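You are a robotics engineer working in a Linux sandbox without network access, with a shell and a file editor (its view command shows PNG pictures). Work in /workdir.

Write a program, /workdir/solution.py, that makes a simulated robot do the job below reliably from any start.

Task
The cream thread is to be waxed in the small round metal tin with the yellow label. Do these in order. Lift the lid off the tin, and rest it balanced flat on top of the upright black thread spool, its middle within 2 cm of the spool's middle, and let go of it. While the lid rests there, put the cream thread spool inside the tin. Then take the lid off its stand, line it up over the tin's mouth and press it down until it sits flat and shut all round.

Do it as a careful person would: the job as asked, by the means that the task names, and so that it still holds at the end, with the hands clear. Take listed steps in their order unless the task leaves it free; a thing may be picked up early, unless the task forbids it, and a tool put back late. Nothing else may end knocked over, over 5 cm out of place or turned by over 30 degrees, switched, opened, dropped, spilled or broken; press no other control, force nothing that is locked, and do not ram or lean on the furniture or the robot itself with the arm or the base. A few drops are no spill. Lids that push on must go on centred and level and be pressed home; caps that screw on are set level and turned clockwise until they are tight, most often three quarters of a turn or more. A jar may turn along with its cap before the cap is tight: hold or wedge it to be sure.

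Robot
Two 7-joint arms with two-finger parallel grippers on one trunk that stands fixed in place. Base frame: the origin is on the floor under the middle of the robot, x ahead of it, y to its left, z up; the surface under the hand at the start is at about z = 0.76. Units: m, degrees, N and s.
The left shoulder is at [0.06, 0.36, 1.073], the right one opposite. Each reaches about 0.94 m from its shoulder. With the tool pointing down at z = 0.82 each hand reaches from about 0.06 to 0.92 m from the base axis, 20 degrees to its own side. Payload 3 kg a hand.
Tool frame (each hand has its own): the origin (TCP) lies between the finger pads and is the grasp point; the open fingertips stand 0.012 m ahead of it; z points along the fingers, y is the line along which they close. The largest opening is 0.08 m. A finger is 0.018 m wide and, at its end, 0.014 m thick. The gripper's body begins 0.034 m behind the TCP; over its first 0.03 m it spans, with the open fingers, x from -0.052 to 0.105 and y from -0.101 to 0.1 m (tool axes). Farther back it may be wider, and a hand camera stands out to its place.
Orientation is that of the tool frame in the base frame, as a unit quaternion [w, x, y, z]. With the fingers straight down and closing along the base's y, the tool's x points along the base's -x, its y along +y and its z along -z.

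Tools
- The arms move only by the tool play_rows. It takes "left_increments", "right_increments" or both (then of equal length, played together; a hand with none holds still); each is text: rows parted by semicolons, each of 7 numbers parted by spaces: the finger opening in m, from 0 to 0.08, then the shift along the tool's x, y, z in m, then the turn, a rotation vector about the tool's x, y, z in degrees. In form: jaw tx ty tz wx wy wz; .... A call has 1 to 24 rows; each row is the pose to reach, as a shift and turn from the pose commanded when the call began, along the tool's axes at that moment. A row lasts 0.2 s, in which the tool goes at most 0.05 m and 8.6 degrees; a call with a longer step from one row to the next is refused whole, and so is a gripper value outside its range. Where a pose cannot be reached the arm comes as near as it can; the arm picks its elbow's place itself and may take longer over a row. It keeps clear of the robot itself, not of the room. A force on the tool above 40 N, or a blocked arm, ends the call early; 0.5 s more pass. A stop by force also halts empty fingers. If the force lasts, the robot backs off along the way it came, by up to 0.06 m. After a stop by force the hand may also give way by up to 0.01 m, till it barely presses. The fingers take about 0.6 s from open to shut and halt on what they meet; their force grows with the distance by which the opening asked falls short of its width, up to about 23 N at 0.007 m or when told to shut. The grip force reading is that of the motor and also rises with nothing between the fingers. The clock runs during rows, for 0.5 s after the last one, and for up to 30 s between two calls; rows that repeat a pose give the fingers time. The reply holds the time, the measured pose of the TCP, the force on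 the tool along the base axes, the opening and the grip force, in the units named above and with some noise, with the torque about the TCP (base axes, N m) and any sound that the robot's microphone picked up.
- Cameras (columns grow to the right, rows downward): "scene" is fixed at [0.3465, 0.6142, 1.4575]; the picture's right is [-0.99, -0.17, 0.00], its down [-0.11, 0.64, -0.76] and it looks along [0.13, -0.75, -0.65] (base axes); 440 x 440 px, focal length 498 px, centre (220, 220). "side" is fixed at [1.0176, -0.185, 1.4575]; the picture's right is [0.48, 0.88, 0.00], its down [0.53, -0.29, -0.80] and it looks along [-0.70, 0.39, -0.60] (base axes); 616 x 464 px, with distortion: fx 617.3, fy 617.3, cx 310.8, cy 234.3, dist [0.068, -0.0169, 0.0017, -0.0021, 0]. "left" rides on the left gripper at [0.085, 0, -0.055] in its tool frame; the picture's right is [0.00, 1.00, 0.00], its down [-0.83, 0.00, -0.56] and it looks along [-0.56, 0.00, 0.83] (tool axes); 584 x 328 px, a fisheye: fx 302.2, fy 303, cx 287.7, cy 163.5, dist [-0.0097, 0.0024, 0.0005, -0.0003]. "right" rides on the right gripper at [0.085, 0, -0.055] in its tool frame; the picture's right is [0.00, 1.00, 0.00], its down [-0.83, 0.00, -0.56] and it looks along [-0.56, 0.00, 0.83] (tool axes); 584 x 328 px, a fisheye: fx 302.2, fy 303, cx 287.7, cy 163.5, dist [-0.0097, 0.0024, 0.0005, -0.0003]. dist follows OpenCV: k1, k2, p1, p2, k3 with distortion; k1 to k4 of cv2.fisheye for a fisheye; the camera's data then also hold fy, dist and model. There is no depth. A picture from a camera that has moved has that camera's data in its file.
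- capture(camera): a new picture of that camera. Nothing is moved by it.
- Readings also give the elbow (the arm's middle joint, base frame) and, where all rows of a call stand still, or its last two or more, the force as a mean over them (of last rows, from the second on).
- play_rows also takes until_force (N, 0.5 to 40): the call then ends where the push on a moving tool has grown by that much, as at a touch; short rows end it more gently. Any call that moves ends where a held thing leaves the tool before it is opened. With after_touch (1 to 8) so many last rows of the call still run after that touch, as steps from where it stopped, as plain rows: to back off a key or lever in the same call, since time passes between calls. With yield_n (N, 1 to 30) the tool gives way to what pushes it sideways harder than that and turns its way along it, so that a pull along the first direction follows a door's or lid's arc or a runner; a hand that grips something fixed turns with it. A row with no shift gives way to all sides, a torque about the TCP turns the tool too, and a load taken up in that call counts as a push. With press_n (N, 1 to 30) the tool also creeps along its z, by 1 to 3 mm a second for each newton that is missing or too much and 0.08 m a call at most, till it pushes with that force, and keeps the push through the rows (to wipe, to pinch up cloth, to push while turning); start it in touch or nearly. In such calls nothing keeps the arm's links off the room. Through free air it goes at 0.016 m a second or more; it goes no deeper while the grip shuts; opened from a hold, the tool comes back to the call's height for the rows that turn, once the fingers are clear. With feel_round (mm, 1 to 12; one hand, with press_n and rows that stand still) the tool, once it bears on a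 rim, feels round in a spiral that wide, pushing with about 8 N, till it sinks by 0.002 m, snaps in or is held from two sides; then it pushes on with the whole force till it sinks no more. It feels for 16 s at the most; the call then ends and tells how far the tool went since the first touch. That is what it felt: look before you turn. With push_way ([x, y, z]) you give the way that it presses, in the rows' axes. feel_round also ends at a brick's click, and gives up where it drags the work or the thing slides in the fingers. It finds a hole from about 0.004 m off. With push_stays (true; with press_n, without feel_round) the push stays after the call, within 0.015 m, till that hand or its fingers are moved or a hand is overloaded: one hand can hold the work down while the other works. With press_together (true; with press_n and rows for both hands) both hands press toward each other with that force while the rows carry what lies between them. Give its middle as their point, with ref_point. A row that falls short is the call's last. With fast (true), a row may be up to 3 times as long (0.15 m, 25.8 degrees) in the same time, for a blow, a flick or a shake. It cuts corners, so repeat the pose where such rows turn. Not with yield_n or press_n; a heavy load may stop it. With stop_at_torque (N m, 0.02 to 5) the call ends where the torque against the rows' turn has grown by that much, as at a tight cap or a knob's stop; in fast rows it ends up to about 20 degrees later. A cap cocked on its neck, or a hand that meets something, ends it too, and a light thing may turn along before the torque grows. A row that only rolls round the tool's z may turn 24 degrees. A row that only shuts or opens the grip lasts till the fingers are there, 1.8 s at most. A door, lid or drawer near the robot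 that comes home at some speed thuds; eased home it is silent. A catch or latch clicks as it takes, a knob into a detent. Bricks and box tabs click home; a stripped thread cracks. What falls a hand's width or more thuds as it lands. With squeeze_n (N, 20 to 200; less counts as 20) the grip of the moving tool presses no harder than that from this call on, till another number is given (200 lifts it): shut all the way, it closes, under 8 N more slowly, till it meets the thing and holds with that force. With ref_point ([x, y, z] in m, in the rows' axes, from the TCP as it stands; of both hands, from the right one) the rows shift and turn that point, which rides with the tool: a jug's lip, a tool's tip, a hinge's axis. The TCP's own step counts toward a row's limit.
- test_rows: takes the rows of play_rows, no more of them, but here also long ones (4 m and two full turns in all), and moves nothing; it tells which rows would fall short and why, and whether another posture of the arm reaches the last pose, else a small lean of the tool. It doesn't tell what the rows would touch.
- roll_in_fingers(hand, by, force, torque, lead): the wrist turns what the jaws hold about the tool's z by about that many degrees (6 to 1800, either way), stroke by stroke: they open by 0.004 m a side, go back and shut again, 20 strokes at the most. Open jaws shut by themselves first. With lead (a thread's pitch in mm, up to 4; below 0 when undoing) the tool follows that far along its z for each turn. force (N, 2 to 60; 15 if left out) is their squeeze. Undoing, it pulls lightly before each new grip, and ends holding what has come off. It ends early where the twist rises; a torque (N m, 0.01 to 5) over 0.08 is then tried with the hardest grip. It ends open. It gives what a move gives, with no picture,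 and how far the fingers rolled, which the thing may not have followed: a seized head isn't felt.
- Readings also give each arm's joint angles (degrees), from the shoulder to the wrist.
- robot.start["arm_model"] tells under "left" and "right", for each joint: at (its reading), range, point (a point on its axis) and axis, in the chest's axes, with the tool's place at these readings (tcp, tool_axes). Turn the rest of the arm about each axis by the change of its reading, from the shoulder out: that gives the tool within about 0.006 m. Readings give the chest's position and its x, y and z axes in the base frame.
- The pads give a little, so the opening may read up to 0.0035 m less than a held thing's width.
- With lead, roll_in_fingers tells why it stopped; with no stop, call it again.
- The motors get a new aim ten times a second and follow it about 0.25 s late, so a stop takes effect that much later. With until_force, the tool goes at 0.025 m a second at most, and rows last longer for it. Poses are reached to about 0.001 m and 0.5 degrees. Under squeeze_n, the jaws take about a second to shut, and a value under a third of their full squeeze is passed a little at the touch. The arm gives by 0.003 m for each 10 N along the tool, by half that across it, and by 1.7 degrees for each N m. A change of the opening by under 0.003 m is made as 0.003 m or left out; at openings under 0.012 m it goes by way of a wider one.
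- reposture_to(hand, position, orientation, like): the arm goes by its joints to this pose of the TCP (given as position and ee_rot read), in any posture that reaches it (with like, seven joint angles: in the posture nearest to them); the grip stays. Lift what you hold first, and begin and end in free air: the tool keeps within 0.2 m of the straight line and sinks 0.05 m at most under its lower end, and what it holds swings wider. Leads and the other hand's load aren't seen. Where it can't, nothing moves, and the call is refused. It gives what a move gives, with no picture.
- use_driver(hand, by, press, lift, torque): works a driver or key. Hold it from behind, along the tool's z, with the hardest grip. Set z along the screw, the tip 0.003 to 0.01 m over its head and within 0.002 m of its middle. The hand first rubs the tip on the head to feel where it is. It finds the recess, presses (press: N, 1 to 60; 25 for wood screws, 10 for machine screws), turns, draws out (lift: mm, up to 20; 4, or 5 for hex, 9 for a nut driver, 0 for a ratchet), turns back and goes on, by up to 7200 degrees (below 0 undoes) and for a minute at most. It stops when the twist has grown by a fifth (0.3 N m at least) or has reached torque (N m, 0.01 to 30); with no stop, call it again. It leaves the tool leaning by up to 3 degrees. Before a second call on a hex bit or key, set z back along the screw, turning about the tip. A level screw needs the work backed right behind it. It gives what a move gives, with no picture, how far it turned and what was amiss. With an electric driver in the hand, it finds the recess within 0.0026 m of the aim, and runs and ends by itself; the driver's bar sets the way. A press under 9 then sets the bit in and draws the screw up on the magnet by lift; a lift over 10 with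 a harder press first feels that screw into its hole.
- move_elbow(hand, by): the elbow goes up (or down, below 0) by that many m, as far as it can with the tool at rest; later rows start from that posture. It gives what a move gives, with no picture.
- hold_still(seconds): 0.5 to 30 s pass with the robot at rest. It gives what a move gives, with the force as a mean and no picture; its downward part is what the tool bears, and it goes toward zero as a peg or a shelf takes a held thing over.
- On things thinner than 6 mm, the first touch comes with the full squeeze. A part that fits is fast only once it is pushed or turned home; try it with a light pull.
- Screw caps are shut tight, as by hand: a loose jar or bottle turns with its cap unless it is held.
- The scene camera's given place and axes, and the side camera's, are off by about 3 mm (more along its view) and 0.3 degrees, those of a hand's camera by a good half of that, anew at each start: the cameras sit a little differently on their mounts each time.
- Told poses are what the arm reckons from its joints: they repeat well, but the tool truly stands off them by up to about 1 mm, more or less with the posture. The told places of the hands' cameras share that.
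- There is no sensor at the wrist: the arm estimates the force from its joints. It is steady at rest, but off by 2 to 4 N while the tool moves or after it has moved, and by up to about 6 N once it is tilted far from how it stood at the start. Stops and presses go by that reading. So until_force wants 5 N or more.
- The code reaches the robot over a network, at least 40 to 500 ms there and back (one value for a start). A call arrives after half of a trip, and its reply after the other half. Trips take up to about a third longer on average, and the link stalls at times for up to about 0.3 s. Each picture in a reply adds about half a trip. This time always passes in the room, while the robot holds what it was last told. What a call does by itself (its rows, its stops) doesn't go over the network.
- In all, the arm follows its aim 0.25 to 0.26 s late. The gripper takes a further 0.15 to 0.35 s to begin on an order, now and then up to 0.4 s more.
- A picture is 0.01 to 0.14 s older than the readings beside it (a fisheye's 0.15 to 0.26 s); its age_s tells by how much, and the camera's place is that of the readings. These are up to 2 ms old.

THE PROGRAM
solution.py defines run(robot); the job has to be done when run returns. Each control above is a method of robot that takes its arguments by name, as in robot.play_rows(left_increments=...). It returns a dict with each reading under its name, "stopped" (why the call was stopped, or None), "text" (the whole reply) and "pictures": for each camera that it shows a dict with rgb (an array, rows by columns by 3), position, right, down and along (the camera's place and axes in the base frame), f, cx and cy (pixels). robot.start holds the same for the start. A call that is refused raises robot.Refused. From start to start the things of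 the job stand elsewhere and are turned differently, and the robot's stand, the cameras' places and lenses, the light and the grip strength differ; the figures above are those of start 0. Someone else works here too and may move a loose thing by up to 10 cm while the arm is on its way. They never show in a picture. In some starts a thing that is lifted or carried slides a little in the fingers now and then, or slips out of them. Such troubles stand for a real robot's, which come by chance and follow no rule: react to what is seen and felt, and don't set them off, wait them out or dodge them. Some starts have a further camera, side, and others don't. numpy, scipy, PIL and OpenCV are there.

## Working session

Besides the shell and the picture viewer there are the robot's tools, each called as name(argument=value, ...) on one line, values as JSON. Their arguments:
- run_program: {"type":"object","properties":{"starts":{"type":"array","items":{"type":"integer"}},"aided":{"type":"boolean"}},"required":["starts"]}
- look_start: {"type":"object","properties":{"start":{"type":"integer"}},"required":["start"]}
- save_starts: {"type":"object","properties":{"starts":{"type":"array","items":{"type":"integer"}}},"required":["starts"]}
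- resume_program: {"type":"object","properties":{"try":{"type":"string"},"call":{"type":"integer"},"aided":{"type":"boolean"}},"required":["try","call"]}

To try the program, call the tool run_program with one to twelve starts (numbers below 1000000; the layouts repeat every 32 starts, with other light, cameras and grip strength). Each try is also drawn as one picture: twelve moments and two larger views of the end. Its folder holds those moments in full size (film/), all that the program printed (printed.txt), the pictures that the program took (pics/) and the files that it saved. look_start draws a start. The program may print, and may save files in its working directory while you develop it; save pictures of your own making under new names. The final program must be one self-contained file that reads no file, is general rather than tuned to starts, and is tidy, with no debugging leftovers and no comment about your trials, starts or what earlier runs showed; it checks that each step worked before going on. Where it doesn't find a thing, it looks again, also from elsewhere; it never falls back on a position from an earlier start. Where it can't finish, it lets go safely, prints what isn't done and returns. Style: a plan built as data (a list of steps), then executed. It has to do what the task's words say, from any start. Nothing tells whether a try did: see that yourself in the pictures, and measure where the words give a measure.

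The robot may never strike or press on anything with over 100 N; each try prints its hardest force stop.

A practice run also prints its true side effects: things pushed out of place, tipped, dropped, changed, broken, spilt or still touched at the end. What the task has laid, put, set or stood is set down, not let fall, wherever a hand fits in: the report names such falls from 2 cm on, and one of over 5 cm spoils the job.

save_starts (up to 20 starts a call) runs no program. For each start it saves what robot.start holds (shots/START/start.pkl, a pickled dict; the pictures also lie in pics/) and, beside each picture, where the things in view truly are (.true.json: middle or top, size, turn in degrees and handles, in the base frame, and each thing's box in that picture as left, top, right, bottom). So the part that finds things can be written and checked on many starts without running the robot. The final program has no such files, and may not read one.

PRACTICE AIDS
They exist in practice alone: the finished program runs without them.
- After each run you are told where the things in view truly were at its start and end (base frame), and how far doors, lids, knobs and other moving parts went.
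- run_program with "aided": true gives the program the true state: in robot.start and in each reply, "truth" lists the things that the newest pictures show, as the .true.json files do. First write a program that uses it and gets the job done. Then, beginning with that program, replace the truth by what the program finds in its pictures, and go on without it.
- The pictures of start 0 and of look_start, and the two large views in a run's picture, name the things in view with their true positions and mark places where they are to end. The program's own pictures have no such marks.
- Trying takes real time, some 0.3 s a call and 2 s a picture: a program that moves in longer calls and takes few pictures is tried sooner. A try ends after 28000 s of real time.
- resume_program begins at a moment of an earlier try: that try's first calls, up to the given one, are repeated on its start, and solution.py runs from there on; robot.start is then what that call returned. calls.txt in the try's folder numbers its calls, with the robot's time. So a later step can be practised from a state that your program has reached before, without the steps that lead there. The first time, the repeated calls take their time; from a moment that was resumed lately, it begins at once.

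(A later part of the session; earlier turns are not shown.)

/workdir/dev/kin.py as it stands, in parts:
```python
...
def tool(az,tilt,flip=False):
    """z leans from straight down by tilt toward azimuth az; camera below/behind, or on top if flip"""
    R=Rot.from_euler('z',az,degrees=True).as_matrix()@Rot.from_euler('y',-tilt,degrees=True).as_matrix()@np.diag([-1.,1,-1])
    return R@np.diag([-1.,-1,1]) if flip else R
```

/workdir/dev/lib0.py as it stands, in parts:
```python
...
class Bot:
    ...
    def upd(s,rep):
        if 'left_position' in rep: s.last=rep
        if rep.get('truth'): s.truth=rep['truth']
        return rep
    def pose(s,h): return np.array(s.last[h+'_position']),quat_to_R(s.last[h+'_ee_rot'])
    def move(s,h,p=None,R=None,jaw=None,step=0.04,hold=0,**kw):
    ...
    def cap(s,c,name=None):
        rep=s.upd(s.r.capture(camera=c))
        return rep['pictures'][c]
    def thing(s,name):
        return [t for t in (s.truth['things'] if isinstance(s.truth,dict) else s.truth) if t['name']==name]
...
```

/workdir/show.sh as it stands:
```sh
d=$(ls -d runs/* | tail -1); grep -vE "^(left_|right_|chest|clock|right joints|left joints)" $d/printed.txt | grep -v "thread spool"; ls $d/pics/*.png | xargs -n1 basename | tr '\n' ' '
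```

resume_program(try="007_start8", call=18, aided=true)

```text
start 8: the program ran to its end; ended at 59 s after 34 calls; force stops 0; side effects: wax tin/cap is still touched; picture: runs/008_start8/film.png
truly, at the start (base frame, m): small wax polish tin middle [0.36, -0.011, 0.795], turned -163.0 degrees; lid middle [0.36, -0.011, 0.833], turned -163.0 degrees; thread spool middle [0.428, 0.218, 0.781], turned -17.0 degrees; thread spool middle [0.466, -0.179, 0.781], turned 106.0 degrees; vice jaw middle [0.62, -0.368, 0.815], slid to 0.0 (shut 0.0, open 0.012); white goose feather middle [0.68, 0.104, 0.77], turned -1.0 degrees; barred wing feather middle [0.669, 0.286, 0.764], turned -21.0 degrees; tin scrap dish middle [0.58, -0.22, 0.772], turned -90.0 degrees; waste quill stub middle [0.586, -0.228, 0.766], turned -81.0 degrees; waste quill stub middle [0.574, -0.212, 0.766], turned -93.0 degrees; waste quill stub middle [0.598, -0.212, 0.766], turned -69.0 degrees; waste quill stub middle [0.562, -0.228, 0.766], turned -105.0 degrees; barred tail feather middle [0.684, 0.063, 0.77], turned 0.0 degrees; long feather tray middle [0.68, 0.065, 0.77], turned -90.0 degrees; speckled pheasant feather middle [0.691, 0.297, 0.763], turned -11.0 degrees; tan downy feather middle [0.696, 0.312, 0.764], turned -12.0 degrees
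truly, at the end (base frame, m): small wax polish tin middle [0.36, -0.011, 0.795], turned -163.0 degrees; lid middle [0.36, -0.011, 0.837], turned -163.0 degrees; thread spool middle [0.428, 0.218, 0.781], turned -17.0 degrees; thread spool middle [0.466, -0.179, 0.781], turned 106.0 degrees; white soaking dish middle [0.595, -0.08, 0.78], turned -90.0 degrees; tin scrap dish middle [0.58, -0.22, 0.772], turned -90.0 degrees; thread spool middle [0.39, 0.3, 0.781], turned -90.0 degrees; long feather tray middle [0.68, 0.065, 0.77], turned -90.0 degrees; barred tail feather middle [0.684, 0.063, 0.77], turned 0.0 degrees; black-tipped feather middle [0.688, 0.024, 0.769], turned 1.0 degrees; white goose feather middle [0.68, 0.104, 0.77], turned -1.0 degrees; sanding block middle [0.705, -0.16, 0.776], turned -80.0 degrees; art brush middle [0.72, -0.03, 0.765], turned -2.0 degrees; wooden stirring stick middle [0.695, -0.265, 0.761], turned -98.0 degrees; vice jaw middle [0.62, -0.368, 0.815], slid to 0.0 (shut 0.0, open 0.012); barred wing feather middle [0.669, 0.286, 0.764], turned -21.0 degrees
truly, parts that move: vice jaw slides from 0 (shut) to 12 (open) mm: 0 at the start, 0 to 0 on the way, 0 at the end
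0.32] gap 0.0686 37.0 None []
t=37.8 left [0.3598, -0.0077, 0.8475] F [0.2, -3.5, -0.7] M [0.48, 0.11, 0.26] gap 0.0686 37.0 None []
t=39.0 left [0.3599, -0.0078, 0.8475] F [0.2, -3.2, 2.0] M [0.44, 0.11, 0.27] gap 0.0686 36.6 None []
t=40.2 left [0.3599, -0.0078, 0.8475] F [0.0, -3.1, 1.9] M [0.43, 0.11, 0.27] gap 0.0686 36.4 None []
t=41.5 left [0.36, -0.0079, 0.8474] F [-0.4, -2.8, 4.7] M [0.43, 0.13, 0.26] gap 0.0686 36.9 None []
t=42.7 left [0.3601, -0.008, 0.8473] F [-0.3, -2.5, 7.5] M [0.44, 0.11, 0.28] gap 0.0686 37.0 None []
t=43.9 left [0.3598, -0.0079, 0.8472] F [0.9, -3.6, 10.3] M [0.46, 0.08, 0.3] gap 0.0686 36.6 None []
t=45.1 left [0.3601, -0.0075, 0.8462] F [-0.6, -1.2, 12.1] M [0.38, 0.2, 0.34] gap 0.0686 36.8 None []
t=46.3 left [0.3601, -0.0075, 0.8462] F [1.2, -1.0, 14.3] M [0.38, 0.2, 0.36] gap 0.0686 36.5 None []
t=47.5 left [0.3601, -0.0075, 0.8462] F [0.4, 0.0, 17.8] M [0.37, 0.26, 0.26] gap 0.0686 36.5 None []
t=48.8 left [0.36, -0.0075, 0.8462] F [0.8, 0.1, 17.8] M [0.36, 0.37, 0.11] gap 0.0686 36.7 None []
t=50.0 left [0.36, -0.0075, 0.8462] F [0.6, -0.4, 20.2] M [0.38, 0.24, 0.38] gap 0.0686 36.5 None []
    small wax polish tin [0.36, -0.011, 0.795] -163.0 0 [0.76, 0.831]
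    lid [0.36, -0.011, 0.833] -163.0 0 [0.832, 0.835]
    thread spool [0.428, 0.218, 0.781] -17.0 0 [0.76, 0.803]
    thread spool [0.466, -0.179, 0.781] 106.0 0 [0.76, 0.803]
    thread spool [0.39, 0.3, 0.781] -90.0 0 [0.76, 0.803]
t=51.4 left [0.3601, -0.0076, 0.8462] F [-1.6, -0.6, 15.1] M [0.39, 0.24, 0.32] gap 0.0686 36.5 None []
t=53.0 right [0.3616, -0.0202, 0.8195] F [-0.5, -1.0, 2.2] M [0.03, -0.05, -0.25] gap 0.0799 0.2 None []
lift without holder
t=54.2 left [0.36, -0.0076, 0.8462] F [1.5, -1.3, 8.9] M [0.39, 0.2, 0.26] gap 0.0686 36.4 None []
t=55.4 left [0.36, -0.0076, 0.8463] F [-0.3, -1.9, 6.2] M [0.38, 0.21, 0.24] gap 0.0686 36.3 None []
t=56.6 left [0.3599, -0.0076, 0.8464] F [-0.4, -2.6, 0.0] M [0.34, 0.09, 0.27] gap 0.0686 36.3 None []
t=57.9 left [0.3598, -0.0076, 0.8475] F [-0.5, -3.5, -1.1] M [0.35, -0.02, 0.27] gap 0.0686 36.4 None []
t=59.1 left [0.3599, -0.0077, 0.8496] F [-0.2, -3.1, -1.5] M [0.36, 0.0, 0.27] gap 0.0686 35.9 None []
    small wax polish tin [0.36, -0.011, 0.795] -163.0 0 [0.76, 0.831]
    lid [0.36, -0.011, 0.837] -163.0 0 [0.835, 0.839]
    thread spool [0.428, 0.218, 0.781] -17.0 0 [0.76, 0.803]
    thread spool [0.466, -0.179, 0.781] 106.0 0 [0.76, 0.803]
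    thread spool [0.39, 0.3, 0.781] -90.0 0 [0.76, 0.803]
```

```bash
cd /workdir; sh show.sh
```

```text
fine pull
t=21.9 left [0.3594, -0.0077, 0.8466] F [-0.8, -3.7, 0.2] M [0.43, 0.08, 0.3] gap 0.0686 36.6 None []
t=21.9 right [0.3617, -0.0202, 0.8195] F [-2.1, -1.6, 2.1] M [0.05, -0.13, -0.24] gap 0.071 41.6 None []
t=23.1 left [0.3595, -0.0078, 0.8466] F [-0.5, -4.0, 0.0] M [0.44, 0.09, 0.31] gap 0.0686 36.6 None []
t=23.1 right [0.3618, -0.0202, 0.8195] F [-1.7, -1.4, 2.0] M [0.07, -0.12, -0.25] gap 0.071 42.4 None []
t=24.3 left [0.3596, -0.0077, 0.8477] F [0.9, -3.8, -0.2] M [0.47, 0.04, 0.27] gap 0.0686 36.6 None []
t=24.3 right [0.3617, -0.0201, 0.8195] F [-2.3, -1.8, 2.6] M [0.12, -0.08, -0.28] gap 0.071 41.7 None []
t=25.5 left [0.3596, -0.0077, 0.8477] F [0.8, -3.8, -0.3] M [0.47, 0.05, 0.27] gap 0.0686 36.8 None []
t=25.5 right [0.3617, -0.0202, 0.8195] F [-1.8, -1.5, 1.8] M [0.11, -0.07, -0.27] gap 0.071 41.6 None []
t=26.7 left [0.3597, -0.0076, 0.8487] F [0.2, -4.3, -0.4] M [0.5, 0.05, 0.28] gap 0.0686 36.6 None []
t=26.7 right [0.3617, -0.0202, 0.8195] F [-1.9, -1.7, 1.8] M [0.11, -0.07, -0.28] gap 0.071 41.9 None []
t=27.9 left [0.3597, -0.0076, 0.8487] F [0.2, -4.4, -0.4] M [0.51, 0.05, 0.27] gap 0.0686 37.0 None []
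t=27.9 right [0.3618, -0.0202, 0.8194] F [-1.8, -1.6, 1.8] M [0.1, -0.09, -0.27] gap 0.071 42.1 None []
t=29.1 left [0.3598, -0.0076, 0.8497] F [-0.4, -3.9, -1.3] M [0.43, 0.04, 0.26] gap 0.0686 37.1 None []
t=29.1 right [0.3618, -0.0202, 0.8195] F [-1.6, -1.7, 1.8] M [0.08, -0.08, -0.28] gap 0.071 42.3 None []
t=30.3 left [0.3598, -0.0076, 0.8497] F [-0.4, -3.9, -1.2] M [0.45, 0.04, 0.26] gap 0.0686 36.8 None []
t=30.3 right [0.3618, -0.0202, 0.8194] F [-1.4, -1.7, 1.8] M [0.12, -0.04, -0.27] gap 0.071 41.5 None []
t=31.5 left [0.3596, -0.0075, 0.8505] F [-1.1, -3.5, -0.7] M [0.44, 0.01, 0.3] gap 0.0686 36.4 None []
t=31.5 right [0.3618, -0.0202, 0.8195] F [-1.3, -1.6, 1.8] M [0.1, -0.06, -0.27] gap 0.071 41.7 None []
t=32.7 left [0.3596, -0.0075, 0.8505] F [-1.1, -3.4, -0.8] M [0.44, 0.01, 0.29] gap 0.0686 36.6 None []
t=32.7 right [0.3619, -0.0202, 0.8195] F [-1.0, -1.2, 1.8] M [0.12, -0.09, -0.27] gap 0.071 41.9 None []
    small wax polish tin [0.36, -0.011, 0.795] -163.0 0 [0.76, 0.831]
    lid [0.36, -0.011, 0.838] -163.0 0 [0.836, 0.839]
fine push
t=34.1 left [0.3596, -0.0075, 0.8505] F [-1.1, -3.4, -0.7] M [0.44, 0.0, 0.3] gap 0.0686 36.6 None []
t=35.3 left [0.3597, -0.0076, 0.8496] F [-1.5, -3.7, -0.8] M [0.48, 0.0, 0.32] gap 0.0686 36.5 None []
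t=36.5 left [0.3599, -0.0076, 0.8485] F [-0.8, -3.0, -0.4] M [0.43, -0.01, 0.32] gap 0.0686 37.0 None []
t=37.8 left [0.3598, -0.0077, 0.8475] F [0.2, -3.5, -0.7] M [0.48, 0.11, 0.26] gap 0.0686 37.0 None []
t=39.0 left [0.3599, -0.0078, 0.8475] F [0.2, -3.2, 2.0] M [0.44, 0.11, 0.27] gap 0.0686 36.6 None []
t=40.2 left [0.3599, -0.0078, 0.8475] F [0.0, -3.1, 1.9] M [0.43, 0.11, 0.27] gap 0.0686 36.4 None []
t=41.5 left [0.36, -0.0079, 0.8474] F [-0.4, -2.8, 4.7] M [0.43, 0.13, 0.26] gap 0.0686 36.9 None []
t=42.7 left [0.3601, -0.008, 0.8473] F [-0.3, -2.5, 7.5] M [0.44, 0.11, 0.28] gap 0.0686 37.0 None []
t=43.9 left [0.3598, -0.0079, 0.8472] F [0.9, -3.6, 10.3] M [0.46, 0.08, 0.3] gap 0.0686 36.6 None []
t=45.1 left [0.3601, -0.0075, 0.8462] F [-0.6, -1.2, 12.1] M [0.38, 0.2, 0.34] gap 0.0686 36.8 None []
t=46.3 left [0.3601, -0.0075, 0.8462] F [1.2, -1.0, 14.3] M [0.38, 0.2, 0.36] gap 0.0686 36.5 None []
t=47.5 left [0.3601, -0.0075, 0.8462] F [0.4, 0.0, 17.8] M [0.37, 0.26, 0.26] gap 0.0686 36.5 None []
t=48.8 left [0.36, -0.0075, 0.8462] F [0.8, 0.1, 17.8] M [0.36, 0.37, 0.11] gap 0.0686 36.7 None []
t=50.0 left [0.36, -0.0075, 0.8462] F [0.6, -0.4, 20.2] M [0.38, 0.24, 0.38] gap 0.0686 36.5 None []
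    small wax polish tin [0.36, -0.011, 0.795] -163.0 0 [0.76, 0.831]
    lid [0.36, -0.011, 0.833] -163.0 0 [0.832, 0.835]
t=51.4 left [0.3601, -0.0076, 0.8462] F [-1.6, -0.6, 15.1] M [0.39, 0.24, 0.32] gap 0.0686 36.5 None []
t=53.0 right [0.3616, -0.0202, 0.8195] F [-0.5, -1.0, 2.2] M [0.03, -0.05, -0.25] gap 0.0799 0.2 None []
lift without holder
t=54.2 left [0.36, -0.0076, 0.8462] F [1.5, -1.3, 8.9] M [0.39, 0.2, 0.26] gap 0.0686 36.4 None []
t=55.4 left [0.36, -0.0076, 0.8463] F [-0.3, -1.9, 6.2] M [0.38, 0.21, 0.24] gap 0.0686 36.3 None []
t=56.6 left [0.3599, -0.0076, 0.8464] F [-0.4, -2.6, 0.0] M [0.34, 0.09, 0.27] gap 0.0686 36.3 None []
t=57.9 left [0.3598, -0.0076, 0.8475] F [-0.5, -3.5, -1.1] M [0.35, -0.02, 0.27] gap 0.0686 36.4 None []
t=59.1 left [0.3599, -0.0077, 0.8496] F [-0.2, -3.1, -1.5] M [0.36, 0.0, 0.27] gap 0.0686 35.9 None []
    small wax polish tin [0.36, -0.011, 0.795] -163.0 0 [0.76, 0.831]
    lid [0.36, -0.011, 0.837] -163.0 0 [0.835, 0.839]
035_left.png 053_left.png 062_left.png 
```

```bash
cd /workdir; cat > dev/e6.py <<'E'
def rel(b,h,d,n=3,**kw):
    t=b.pose(h)[1].T@np.array(d,float)
    r=b.upd(b.r.play_rows(**{h+'_increments':';'.join(['%f %f %f %f 0 0 0'%(b.jaw[h],*(t*(i+1)/n)) for i in range(n)])},**kw))
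    return r
def run(robot):
    b=Bot(robot); b.say=lambda *a:None
    h='right'
    b.move('left',[0.5,0.45,1.1])
    tin=np.r_[b.thing('small wax polish tin')[0]['centre'][:2],0]
    for tilt,ztip in((0,0.8335),(35,0.836),(0,0.832),(15,0.834),(0,0.8335)):
        R=tool(30,tilt); u=np.array([np.cos(np.radians(30)),np.sin(np.radians(30)),0])
        p=tin+[0,0,ztip]-0.003*u*(tilt>20)-0.012*R[:,2]
        b.move(h,p+[0,0,0.04],R,jaw=0.08); b.move(h,p+[0,0,0.01],R); b.move(h,p,R,step=0.004)
        r=b.move(h,jaw=0.06,hold=4); p0=r[h+'_position']; f0=r[h+'_force']; g=r[h+'_finger_gap'],r[h+'_grasp_force']
        r=rel(b,h,[0,0,0.008],6); b.cap(h)
        t=b.thing('small wax polish tin')[0]['centre']; l=b.thing('lid')[0]['centre']
        print('RES tilt',tilt,'err',np.round((p0-p)*1000,1),g,'dF',np.round(np.array(r[h+'_force'])-f0,1),'tin',t,'lid',l)
        r=rel(b,h,[0,0,-0.008],4); r=rel(b,h,[0,0,-0.0055],4); f=r[h+'_force']; b.cap(h); print('RES   pressed',f,b.thing('lid')[0]['centre'])
        rel(b,h,[0,0,0.005],2)
        b.move(h,jaw=0.08,hold=3); rel(b,h,[0,0,0.03],2)
        tin=np.r_[b.thing('small wax polish tin')[0]['centre'][:2],0]
E
cat dev/model0.py dev/kin.py dev/lib0.py dev/e6.py > solution.py
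```

```text
(no output)
```

run_program(starts=[0,8,5], aided=true)

```text
start 0: the program ran to its end; ended at 74 s after 61 calls; force stops 0; side effects: none; picture: runs/009_start0/film.png
truly, at the start (base frame, m): small wax polish tin middle [0.462, 0.019, 0.795], turned -79.0 degrees; lid middle [0.462, 0.019, 0.833], turned -79.0 degrees; thread spool middle [0.451, 0.139, 0.781], turned 149.0 degrees; thread spool middle [0.457, -0.058, 0.781], turned -164.0 degrees; vice jaw middle [0.62, -0.318, 0.815], slid to 0.0 (shut 0.0, open 0.012); vice screw middle [0.62, -0.397, 0.812], turned to 0.0 degrees (shut 0.0, open 1440.0); sanding disc middle [0.832, -0.25, 0.835], turned to 0.0 degrees (shut 0.0, open 360.0); barred wing feather middle [0.669, 0.336, 0.764], turned -21.0 degrees; waste quill stub middle [0.586, -0.178, 0.766], turned -81.0 degrees; wooden stirring stick middle [0.695, -0.215, 0.761], turned -98.0 degrees; tin scrap dish middle [0.58, -0.17, 0.772], turned -90.0 degrees; white goose feather middle [0.68, 0.154, 0.77], turned -1.0 degrees; waste quill stub middle [0.598, -0.162, 0.766], turned -69.0 degrees; waste quill stub middle [0.562, -0.178, 0.766], turned -105.0 degrees; waste quill stub middle [0.574, -0.162, 0.766], turned -93.0 degrees; speckled pheasant feather middle [0.691, 0.347, 0.763], turned -11.0 degrees
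truly, at the end (base frame, m): small wax polish tin middle [0.497, 0.029, 0.795], turned -92.0 degrees; lid middle [0.497, 0.029, 0.833], turned -92.0 degrees; thread spool middle [0.451, 0.139, 0.781], turned 149.0 degrees; thread spool middle [0.457, -0.058, 0.781], turned -164.0 degrees; white soaking dish middle [0.595, -0.03, 0.78], turned -90.0 degrees; long feather tray middle [0.68, 0.115, 0.77], turned -90.0 degrees; waste quill stub middle [0.574, -0.162, 0.766], turned -93.0 degrees; black-tipped feather middle [0.688, 0.074, 0.769], turned 1.0 degrees; barred tail feather middle [0.684, 0.113, 0.77], turned 0.0 degrees; tin scrap dish middle [0.58, -0.17, 0.772], turned -90.0 degrees; waste quill stub middle [0.598, -0.162, 0.766], turned -69.0 degrees; waste quill stub middle [0.562, -0.178, 0.766], turned -105.0 degrees; waste quill stub middle [0.586, -0.178, 0.766], turned -81.0 degrees; white goose feather middle [0.68, 0.154, 0.77], turned -1.0 degrees; art brush middle [0.72, 0.02, 0.765], turned -2.0 degrees; sanding block middle [0.705, -0.11, 0.776], turned -80.0 degrees
truly, parts that move: vice jaw slides from 0 (shut) to 12 (open) mm: 0 at the start, 0 to 0 on the way, 0 at the end; vice screw turns from 0 (shut) to 1440 (open) degrees: 0 at the start, 0 to 0 on the way, 0 at the end; sanding disc turns from 0 (shut) to 360 (open) degrees: 0 at the start, 0 to 0 on the way, 0 at the end
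RES tilt 0 err [ 0.  -0.4  0. ] (0.0694, 21.3) dF [ 0.4 -0.4 -4. ] tin [0.462, 0.018, 0.803] lid [0.462, 0.018, 0.841]
RES   pressed [-1.9, -3.3, 10.7] [0.463, 0.019, 0.833]
RES tilt 35 err [ 0.1 -0.1 -0.3] (0.0597, 0.1) dF [0.8 0.3 0. ] tin [0.491, 0.033, 0.795] lid [0.491, 0.033, 0.833]
RES   pressed [1.6, 1.0, -0.1] [0.491, 0.033, 0.833]
RES tilt 0 err [ 0.  -0.9 -0.5] (0.0694, 23.2) dF [ 0.2 -1.2 -3. ] tin [0.491, 0.032, 0.803] lid [0.491, 0.032, 0.841]
RES   pressed [-3.4, -2.1, 9.4] [0.491, 0.032, 0.833]
RES tilt 15 err [0.2 0.1 0. ] (0.0686, 21.1) dF [ 0.8 -0.7 -0.4] tin [0.497, 0.029, 0.795] lid [0.497, 0.029, 0.833]
RES   pressed [-2.2, -3.5, 15.8] [0.497, 0.029, 0.833]
RES tilt 0 err [ 0.7 -0.4 -0.2] (0.0686, 20.9) dF [-0.6  0.  -2.7] tin [0.497, 0.028, 0.803] lid [0.497, 0.028, 0.841]
RES   pressed [-2.8, -0.9, 8.0] [0.497, 0.029, 0.833]

start 8: the program ran to its end; ended at 77 s after 61 calls; force stops 0; side effects: none; picture: runs/009_start8/film.png
truly, at the start (base frame, m): small wax polish tin middle [0.36, -0.011, 0.795], turned -163.0 degrees; lid middle [0.36, -0.011, 0.833], turned -163.0 degrees; thread spool middle [0.428, 0.218, 0.781], turned -17.0 degrees; thread spool middle [0.466, -0.179, 0.781], turned 106.0 degrees; vice jaw middle [0.62, -0.368, 0.815], slid to 0.0 (shut 0.0, open 0.012); white goose feather middle [0.68, 0.104, 0.77], turned -1.0 degrees; barred wing feather middle [0.669, 0.286, 0.764], turned -21.0 degrees; tin scrap dish middle [0.58, -0.22, 0.772], turned -90.0 degrees; waste quill stub middle [0.586, -0.228, 0.766], turned -81.0 degrees; waste quill stub middle [0.574, -0.212, 0.766], turned -93.0 degrees; waste quill stub middle [0.598, -0.212, 0.766], turned -69.0 degrees; waste quill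 stub middle [0.562, -0.228, 0.766], turned -105.0 degrees; barred tail feather middle [0.684, 0.063, 0.77], turned 0.0 degrees; long feather tray middle [0.68, 0.065, 0.77], turned -90.0 degrees; speckled pheasant feather middle [0.691, 0.297, 0.763], turned -11.0 degrees; tan downy feather middle [0.696, 0.312, 0.764], turned -12.0 degrees
truly, at the end (base frame, m): small wax polish tin middle [0.355, -0.001, 0.795], turned -161.0 degrees; lid middle [0.355, -0.001, 0.833], turned -161.0 degrees; thread spool middle [0.428, 0.218, 0.781], turned -17.0 degrees; thread spool middle [0.466, -0.179, 0.781], turned 106.0 degrees; white soaking dish middle [0.595, -0.08, 0.78], turned -90.0 degrees; thread spool middle [0.39, 0.3, 0.781], turned -90.0 degrees; waste quill stub middle [0.574, -0.212, 0.766], turned -93.0 degrees; waste quill stub middle [0.562, -0.228, 0.766], turned -105.0 degrees; tin scrap dish middle [0.58, -0.22, 0.772], turned -90.0 degrees; waste quill stub middle [0.598, -0.212, 0.766], turned -69.0 degrees; waste quill stub middle [0.586, -0.228, 0.766], turned -81.0 degrees; long feather tray middle [0.68, 0.065, 0.77], turned -90.0 degrees; dark grey feather middle [0.583, 0.39, 0.763], turned 65.0 degrees; barred tail feather middle [0.684, 0.063, 0.77], turned 0.0 degrees; black-tipped feather middle [0.688, 0.024, 0.769], turned 1.0 degrees; thick quill rail middle [0.631, 0.435, 0.762], turned -112.0 degrees
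truly, parts that move: vice jaw slides from 0 (shut) to 12 (open) mm: 0 at the start, 0 to 0 on the way, 0 at the end
RES tilt 0 err [0.6 0.2 0.5] (0.0683, 35.7) dF [-3.4  1.  -2.1] tin [0.357, -0.005, 0.795] lid [0.357, -0.005, 0.833]
RES   pressed [-4.3, -5.4, 27.3] [0.357, -0.005, 0.834]
RES tilt 35 err [-0.   0.2  0.3] (0.0683, 34.6) dF [ 1.4  0.9 -4.4] tin [0.355, -0.001, 0.795] lid [0.355, -0.002, 0.841]
RES   pressed [0.1, -1.6, 19.5] [0.355, -0.001, 0.834]
RES tilt 0 err [-0.4  0.  -0.5] (0.0683, 35.2) dF [-1.6 -2.9 -2.2] tin [0.355, -0.001, 0.795] lid [0.355, 0.0, 0.843]
RES   pressed [-2.2, -4.9, 16.0] [0.355, 0.0, 0.834]
RES tilt 15 err [-0.   0.3  0. ] (0.0683, 35.2) dF [-0.1  0.4 -0.9] tin [0.355, -0.001, 0.795] lid [0.355, -0.001, 0.842]
RES   pressed [-4.1, -2.7, 19.0] [0.356, 0.0, 0.834]
RES tilt 0 err [-0.6  0.  -0.5] (0.0683, 36.0) dF [ 0.6 -2.1 -2.6] tin [0.355, -0.001, 0.795] lid [0.356, 0.0, 0.843]
RES   pressed [-3.3, -1.3, 13.8] [0.356, 0.0, 0.833]

start 5: the program ran to its end; ended at 78 s after 61 calls; force stops 0; side effects: none; picture: runs/009_start5/film.png
truly, at the start (base frame, m): small wax polish tin middle [0.419, -0.105, 0.795], turned -47.0 degrees; lid middle [0.419, -0.105, 0.833], turned -47.0 degrees; thread spool middle [0.368, 0.053, 0.781], turned -98.0 degrees; thread spool middle [0.409, -0.239, 0.781], turned -76.0 degrees; vice jaw middle [0.57, -0.418, 0.815], slid to 0.0 (shut 0.0, open 0.012); barred wing feather middle [0.619, 0.236, 0.764], turned -21.0 degrees; white goose feather middle [0.63, 0.054, 0.77], turned -1.0 degrees; vice screw middle [0.57, -0.497, 0.812], turned to 0.0 degrees (shut 0.0, open 1440.0); speckled pheasant feather middle [0.641, 0.247, 0.763], turned -11.0 degrees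; waste quill stub middle [0.512, -0.278, 0.766], turned -105.0 degrees; tan downy feather middle [0.645, 0.262, 0.764], turned -12.0 degrees; tin scrap dish middle [0.53, -0.27, 0.772], turned -90.0 degrees; waste quill stub middle [0.536, -0.278, 0.766], turned -81.0 degrees; waste quill stub middle [0.524, -0.262, 0.766], turned -93.0 degrees; grey goose feather middle [0.677, 0.261, 0.762], turned 39.0 degrees; barred tail feather middle [0.634, 0.013, 0.77], turned 0.0 degrees
truly, at the end (base frame, m): small wax polish tin middle [0.416, -0.098, 0.795], turned -48.0 degrees; lid middle [0.416, -0.098, 0.833], turned -48.0 degrees; thread spool middle [0.368, 0.053, 0.781], turned -98.0 degrees; thread spool middle [0.409, -0.239, 0.781], turned -76.0 degrees; white soaking dish middle [0.545, -0.13, 0.78], turned -90.0 degrees; waste quill stub middle [0.524, -0.262, 0.766], turned -93.0 degrees; waste quill stub middle [0.512, -0.278, 0.766], turned -105.0 degrees; tin scrap dish middle [0.53, -0.27, 0.772], turned -90.0 degrees; waste quill stub middle [0.548, -0.262, 0.766], turned -69.0 degrees; waste quill stub middle [0.536, -0.278, 0.766], turned -81.0 degrees; black-tipped feather middle [0.638, -0.026, 0.769], turned 1.0 degrees; long feather tray middle [0.63, 0.015, 0.77], turned -90.0 degrees; barred tail feather middle [0.634, 0.013, 0.77], turned 0.0 degrees; quill sliver middle [0.5, -0.34, 0.76], turned -124.0 degrees; sanding block middle [0.655, -0.21, 0.776], turned -80.0 degrees; art brush middle [0.67, -0.08, 0.765], turned -2.0 degrees
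truly, parts that move: vice jaw slides from 0 (shut) to 12 (open) mm: 0 at the start, 0 to 0 on the way, 0 at the end; vice screw turns from 0 (shut) to 1440 (open) degrees: 0 at the start, 0 to 0 on the way, 0 at the end
RES tilt 0 err [ 0.6 -0.5 -1.3] (0.0684, 37.7) dF [ 1.3 -1.3 -2.4] tin [0.42, -0.106, 0.804] lid [0.42, -0.106, 0.842]
RES   pressed [-5.1, -4.6, 9.7] [0.42, -0.105, 0.833]
RES tilt 35 err [0.1 0.2 0.3] (0.0684, 37.1) dF [ 0.1 -1.  -1.1] tin [0.42, -0.105, 0.795] lid [0.42, -0.105, 0.842]
RES   pressed [0.9, -2.9, 16.3] [0.42, -0.105, 0.833]
RES tilt 0 err [ 0.8 -0.2 -0.1] (0.0684, 37.8) dF [ 1.2 -2.2 -4.6] tin [0.419, -0.106, 0.804] lid [0.419, -0.106, 0.841]
RES   pressed [-3.6, -3.4, 11.1] [0.42, -0.106, 0.833]
RES tilt 15 err [ 0.8 -0.3  0.1] (0.0684, 37.6) dF [ 0.9 -1.2 -3.9] tin [0.42, -0.106, 0.803] lid [0.42, -0.106, 0.841]
RES   pressed [-2.6, -5.7, 12.9] [0.42, -0.106, 0.833]
RES tilt 0 err [-0.1  0.5  0.8] (0.0684, 37.9) dF [ 0.2  0.6 -1.5] tin [0.416, -0.099, 0.795] lid [0.416, -0.099, 0.833]
RES   pressed [-4.9, -8.3, 29.2] [0.416, -0.098, 0.833]
```

```bash
cd /workdir
cat > dev/lib1.py <<'E'
class Hand:
    def __init__(s,b,name):
        s.b=b; s.n=name; s.jaw=b.last[name+'_finger_gap']; s.sync()
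        if s.jaw<0.079: s.jaw=max(0,s.jaw-0.009)
    def sync(s): s.p,s.R=s.b.pose(s.n)
    @property
    def meas(s): return s.b.pose(s.n)[0]
    @property
    def F(s): return np.array(s.b.last[s.n+'_force'])
    def path(s,poses,jaw=None,**kw):
        if jaw is not None: s.jaw=jaw
        rows=';'.join(' '.join('%.5f'%v for v in [s.jaw,*(s.R.T@(p-s.p)),*Rot.from_matrix(s.R.T@R).as_rotvec(degrees=True)]) for p,R in poses)
        rep=s.b.upd(s.b.r.play_rows(**{s.n+'_increments':rows},**kw))
        if rep['stopped']: s.sync()
        else: s.p,s.R=poses[-1]
        x=[l for l in rep['text'].split('\n') if not l.startswith(('left','right','chest','clock'))]
        if x: print(x)
        return rep
    def go(s,p=None,R=None,jaw=None,step=0.04,hold=0,n=1,**kw):
        p=s.p if p is None else np.array(p,float); R=s.R if R is None else R
        w=Rot.from_matrix(s.R.T@R).as_rotvec()
        n=int(max(n,np.ceil(np.linalg.norm(p-s.p)/step-1e-6),np.ceil(np.degrees(np.linalg.norm(w))/8)))
        poses=[(s.p+(p-s.p)*(i+1)/n,s.R@Rot.from_rotvec(w*(i+1)/n).as_matrix()) for i in range(n)]+[(p,R)]*hold
        for k in range(0,len(poses),24):
            rep=s.path(poses[k:k+24],jaw,**kw)
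            if rep['stopped']: break
        return rep
    def by(s,d,**kw): return s.go(s.p+np.array(d),**kw)
    def err(s):
        p,R=s.b.pose(s.n)
        return np.round((p-s.p)*1000,1),np.round(Rot.from_matrix(R@s.R.T).as_rotvec(degrees=True),2)
    def say(s,t=''): print(t,'z=%.4f'%s.meas[2],*s.err(),'F',s.F,'M',s.b.last[s.n+'_moment'],s.b.last[s.n+'_finger_gap'],s.b.last[s.n+'_grasp_force'],s.b.last['stopped'] or '')
def tl(b,h):
    b.cap(h); t=b.thing('small wax polish tin')[0]; l=b.thing('lid')[0]
    print('    tin',t['centre'],t['tilt'],'lid',l['centre'],l['tilt'],l['foot_top_z'])
E
cat > dev/e7.py <<'E'
def run(robot):
    b=Bot(robot); L=Hand(b,'left'); H=Hand(b,'right')
    L.go([0.5,0.45,1.1]); L.say()
    H.go([0.46,0.0,0.95],tool(30,0)); H.say()
    rng=np.random.default_rng(1)
    for size,n,hold in((0.03,1,0),(0.01,1,0),(0.004,1,0),(0.01,5,0),(0.01,1,2),(0.002,1,0)):
        for k in range(4):
            d=rng.normal(size=3); d*=size/np.linalg.norm(d)
            H.by(d,n=n,hold=hold); print(size,n,hold,*H.err())
    H.go([0.462,0.019,0.86],jaw=0.03); H.say()
    H.by([0,0,-0.02],step=0.002,until_force=5); H.say('touch')
    H.by([0,0,0.01]); H.say()
    H.by([0,0,-0.02],step=0.001*1.0,until_force=5); H.say('touch')
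    H.by([0,0,0.01]); H.say()
E
cat dev/model0.py dev/kin.py dev/lib0.py dev/lib1.py dev/e7.py > solution.py
```

```text
(no output)
```

run_program(starts=[0])

```text
start 0: the program ran to its end; ended at 36 s after 31 calls; force stops 0; side effects: none; picture: runs/010_start0/film.png
truly, at the start (base frame, m): small wax polish tin middle [0.462, 0.019, 0.795], turned -79.0 degrees; lid middle [0.462, 0.019, 0.833], turned -79.0 degrees; thread spool middle [0.451, 0.139, 0.781], turned 149.0 degrees; thread spool middle [0.457, -0.058, 0.781], turned -164.0 degrees; vice jaw middle [0.62, -0.318, 0.815], slid to 0.0 (shut 0.0, open 0.012); vice screw middle [0.62, -0.397, 0.812], turned to 0.0 degrees (shut 0.0, open 1440.0); sanding disc middle [0.832, -0.25, 0.835], turned to 0.0 degrees (shut 0.0, open 360.0); barred wing feather middle [0.669, 0.336, 0.764], turned -21.0 degrees; waste quill stub middle [0.586, -0.178, 0.766], turned -81.0 degrees; wooden stirring stick middle [0.695, -0.215, 0.761], turned -98.0 degrees; tin scrap dish middle [0.58, -0.17, 0.772], turned -90.0 degrees; white goose feather middle [0.68, 0.154, 0.77], turned -1.0 degrees; waste quill stub middle [0.598, -0.162, 0.766], turned -69.0 degrees; waste quill stub middle [0.562, -0.178, 0.766], turned -105.0 degrees; waste quill stub middle [0.574, -0.162, 0.766], turned -93.0 degrees; speckled pheasant feather middle [0.691, 0.347, 0.763], turned -11.0 degrees
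truly, at the end (base frame, m): small wax polish tin middle [0.462, 0.019, 0.795], turned -79.0 degrees; lid middle [0.462, 0.019, 0.833], turned -79.0 degrees; thread spool middle [0.451, 0.139, 0.781], turned 149.0 degrees; thread spool middle [0.457, -0.058, 0.781], turned -164.0 degrees; white soaking dish middle [0.595, -0.03, 0.78], turned -90.0 degrees; waste quill stub middle [0.574, -0.162, 0.766], turned -93.0 degrees; waste quill stub middle [0.562, -0.178, 0.766], turned -105.0 degrees; tin scrap dish middle [0.58, -0.17, 0.772], turned -90.0 degrees; waste quill stub middle [0.598, -0.162, 0.766], turned -69.0 degrees; waste quill stub middle [0.586, -0.178, 0.766], turned -81.0 degrees; long feather tray middle [0.68, 0.115, 0.77], turned -90.0 degrees; black-tipped feather middle [0.688, 0.074, 0.769], turned 1.0 degrees; barred tail feather middle [0.684, 0.113, 0.77], turned 0.0 degrees; white goose feather middle [0.68, 0.154, 0.77], turned -1.0 degrees; art brush middle [0.72, 0.02, 0.765], turned -2.0 degrees; sanding block middle [0.705, -0.11, 0.776], turned -80.0 degrees
truly, parts that move: vice jaw slides from 0 (shut) to 12 (open) mm: 0 at the start, 0 to 0 on the way, 0 at the end; vice screw turns from 0 (shut) to 1440 (open) degrees: 0 at the start, 0 to 0 on the way, 0 at the end; sanding disc turns from 0 (shut) to 360 (open) degrees: 0 at the start, 0 to 0 on the way, 0 at the end
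 z=1.0996 [-0.2 -0.3 -0.4] [-0.23 -0.11 -0.11] F [ 1.9  1.7 -1.2] M [-0.02, 0.26, 0.13] 0.08 0.0 
 z=0.9501 [-0.5  0.5  0.1] [ 0.    0.   -0.09] F [0.6 0.2 1. ] M [0.06, 0.09, 0.08] 0.08 0.1 
0.03 1 0 [-0.1  0.6 -0.7] [ 0.08  0.14 -0.09]
0.03 1 0 [ 0.7 -0.1 -0.6] [ 0.14 -0.08 -0.2 ]
0.03 1 0 [ 0.3 -0.1 -0.4] [ 0.11  0.03 -0.2 ]
0.03 1 0 [-0.2  0.4  0. ] [ 0.19  0.17 -0.09]
0.01 1 0 [ 0.2  0.2 -0.1] [ 0.11  0.03 -0.09]
0.01 1 0 [-0.   0.3 -0.2] [ 0.19  0.17 -0.09]
0.01 1 0 [ 0.2  0.1 -0.2] [ 0.11  0.03 -0.09]
0.01 1 0 [-0.1 -0.2  0. ] [ 0.11  0.03 -0.2 ]
0.004 1 0 [ 0.2  0.4 -0.3] [ 0.19  0.17 -0.09]
0.004 1 0 [0.  0.2 0.1] [ 0.11  0.03 -0.09]
0.004 1 0 [-0.2  0.4 -0.3] [ 0.19  0.17 -0.09]
0.004 1 0 [-0.   0.2  0.3] [ 0.19  0.17 -0.09]
0.01 5 0 [-0.  -0.2  0.2] [ 0.19  0.17 -0.09]
0.01 5 0 [-0.2  0.3  0.4] [ 0.22  0.06 -0.09]
0.01 5 0 [-0.1  0.3  0.3] [ 0.22  0.06 -0.09]
0.01 5 0 [-0.4  0.2  0.1] [ 0.19  0.17 -0.09]
0.01 1 2 [-0.1  0.1  0.3] [ 0.11  0.03 -0.09]
0.01 1 2 [-0.2  0.1 -0.3] [ 0.11  0.03 -0.09]
0.01 1 2 [-0.   0.3  0.2] [ 0.19  0.17 -0.09]
0.01 1 2 [0.6 0.5 0. ] [ 0.19  0.17 -0.09]
0.002 1 0 [ 0.3  0.  -0.2] [ 0.19  0.17 -0.09]
0.002 1 0 [-0.2  0.3  0.4] [ 0.11  0.03 -0.09]
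0.002 1 0 [-0.4  0.6  0.2] [ 0.19  0.17 -0.09]
0.002 1 0 [-0.  -0.1 -0.1] [ 0.11  0.03 -0.09]
 z=0.8598 [ 0.1  0.  -0.2] [0.08 0.14 0.02] F [ 0.5  1.8 -0.3] M [-0.09, 0.07, 0.13] 0.0296 0.0 
["stopped in row 9 (right hand): the force on the tool changed by as much as was asked; the commanded pose now lies on the row's line, as far along as the tool got"]
touch z=0.8472 [0. 0. 0.] [0. 0. 0.] F [0.  2.7 1. ] M [-0.26, -0.03, 0.26] 0.0296 0.1 stopped in row 9 (right hand): the force on the tool changed by as much as was asked; the commanded pose now lies on the row's line, as far along as the tool got
 z=0.8570 [ 0.1 -0.1 -0.2] [ 0.11  0.03 -0.  ] F [ 0.6  1.9 -0.1] M [-0.2, 0.09, 0.0] 0.0296 0.0 
["stopped in row 12 (right hand): the force on the tool changed by as much as was asked; the commanded pose now lies on the row's line, as far along as the tool got"]
touch z=0.8474 [0. 0. 0.] [0. 0. 0.] F [0.5 1.5 0.8] M [-0.01, 0.08, 0.22] 0.0296 0.0 stopped in row 12 (right hand): the force on the tool changed by as much as was asked; the commanded pose now lies on the row's line, as far along as the tool got
 z=0.8574 [-0.1  0.   0. ] [ 0.11  0.03 -0.  ] F [1.9 1.8 0. ] M [-0.05, 0.26, -0.02] 0.0296 0.1
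```

```bash
cd /workdir; sed -i "s/        if x: print(x)/        if x and not x[0].startswith('stopped'): print(x)/; s/s.b.last\['stopped'\] or '')/(s.b.last['stopped'] or '')[:60])/" dev/lib1.py; cat > dev/e8.py <<'E'
def land(H,p,tol=0.0003):
    for k in range(5):
        H.go(p+[0,0,0.004]); H.go(p)
        if abs(H.meas[2]-p[2])<tol: break
def run(robot):
    b=Bot(robot); L=Hand(b,'left'); H=Hand(b,'right')
    L.go([0.5,0.45,1.1])
    tin=np.r_[b.thing('small wax polish tin')[0]['centre'][:2],0]
    H.go(tin+[0,0,0.95],tool(20,0))
    H.go(tin+[0,0,0.86],jaw=0.04)
    H.by([0,0,-0.02],step=0.002,until_force=5); top=H.meas[2]; H.say('touch')
    for press in(0,0.0015,0.003):
        H.go(tin+[0,0,0.86]); H.go(jaw=0.08,hold=2)
        land(H,tin+[0,0,top-0.0034])
        H.go(jaw=0.0,hold=4); H.say('grip press=%.4f'%press)
        p0,R0=H.p.copy(),H.R.copy()
        piv=p0+R0@[0,0.0345,0.011]
        for ang in(0,2,4,6):
            Rr=Rot.from_rotvec(R0[:,0]*np.radians(ang)).as_matrix()
            H.go(piv+Rr@(p0-piv)-[0,0,press],Rr@R0,n=3); H.say('  %d'%ang); tl(b,'right')
        H.go(p0+[0,0,0.012],R0,n=4); H.say('  up'); tl(b,'right')
        H.go(p0+[0,0,0.001],R0,n=3); H.go(jaw=0.08,hold=3); H.by([0,0,0.015]); H.go(jaw=0.04,hold=2); tl(b,'right')
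        tin=np.r_[b.thing('small wax polish tin')[0]['centre'][:2],0]
        H.go(tin+[0,0,0.855]); H.by([0,0,-0.02],step=0.002,until_force=5); H.say('  touch')
        H.by([0,0,-0.008],n=4); H.say('  press')
E
cat dev/model0.py dev/kin.py dev/lib0.py dev/lib1.py dev/e8.py > solution.py
```

```text
(no output)
```

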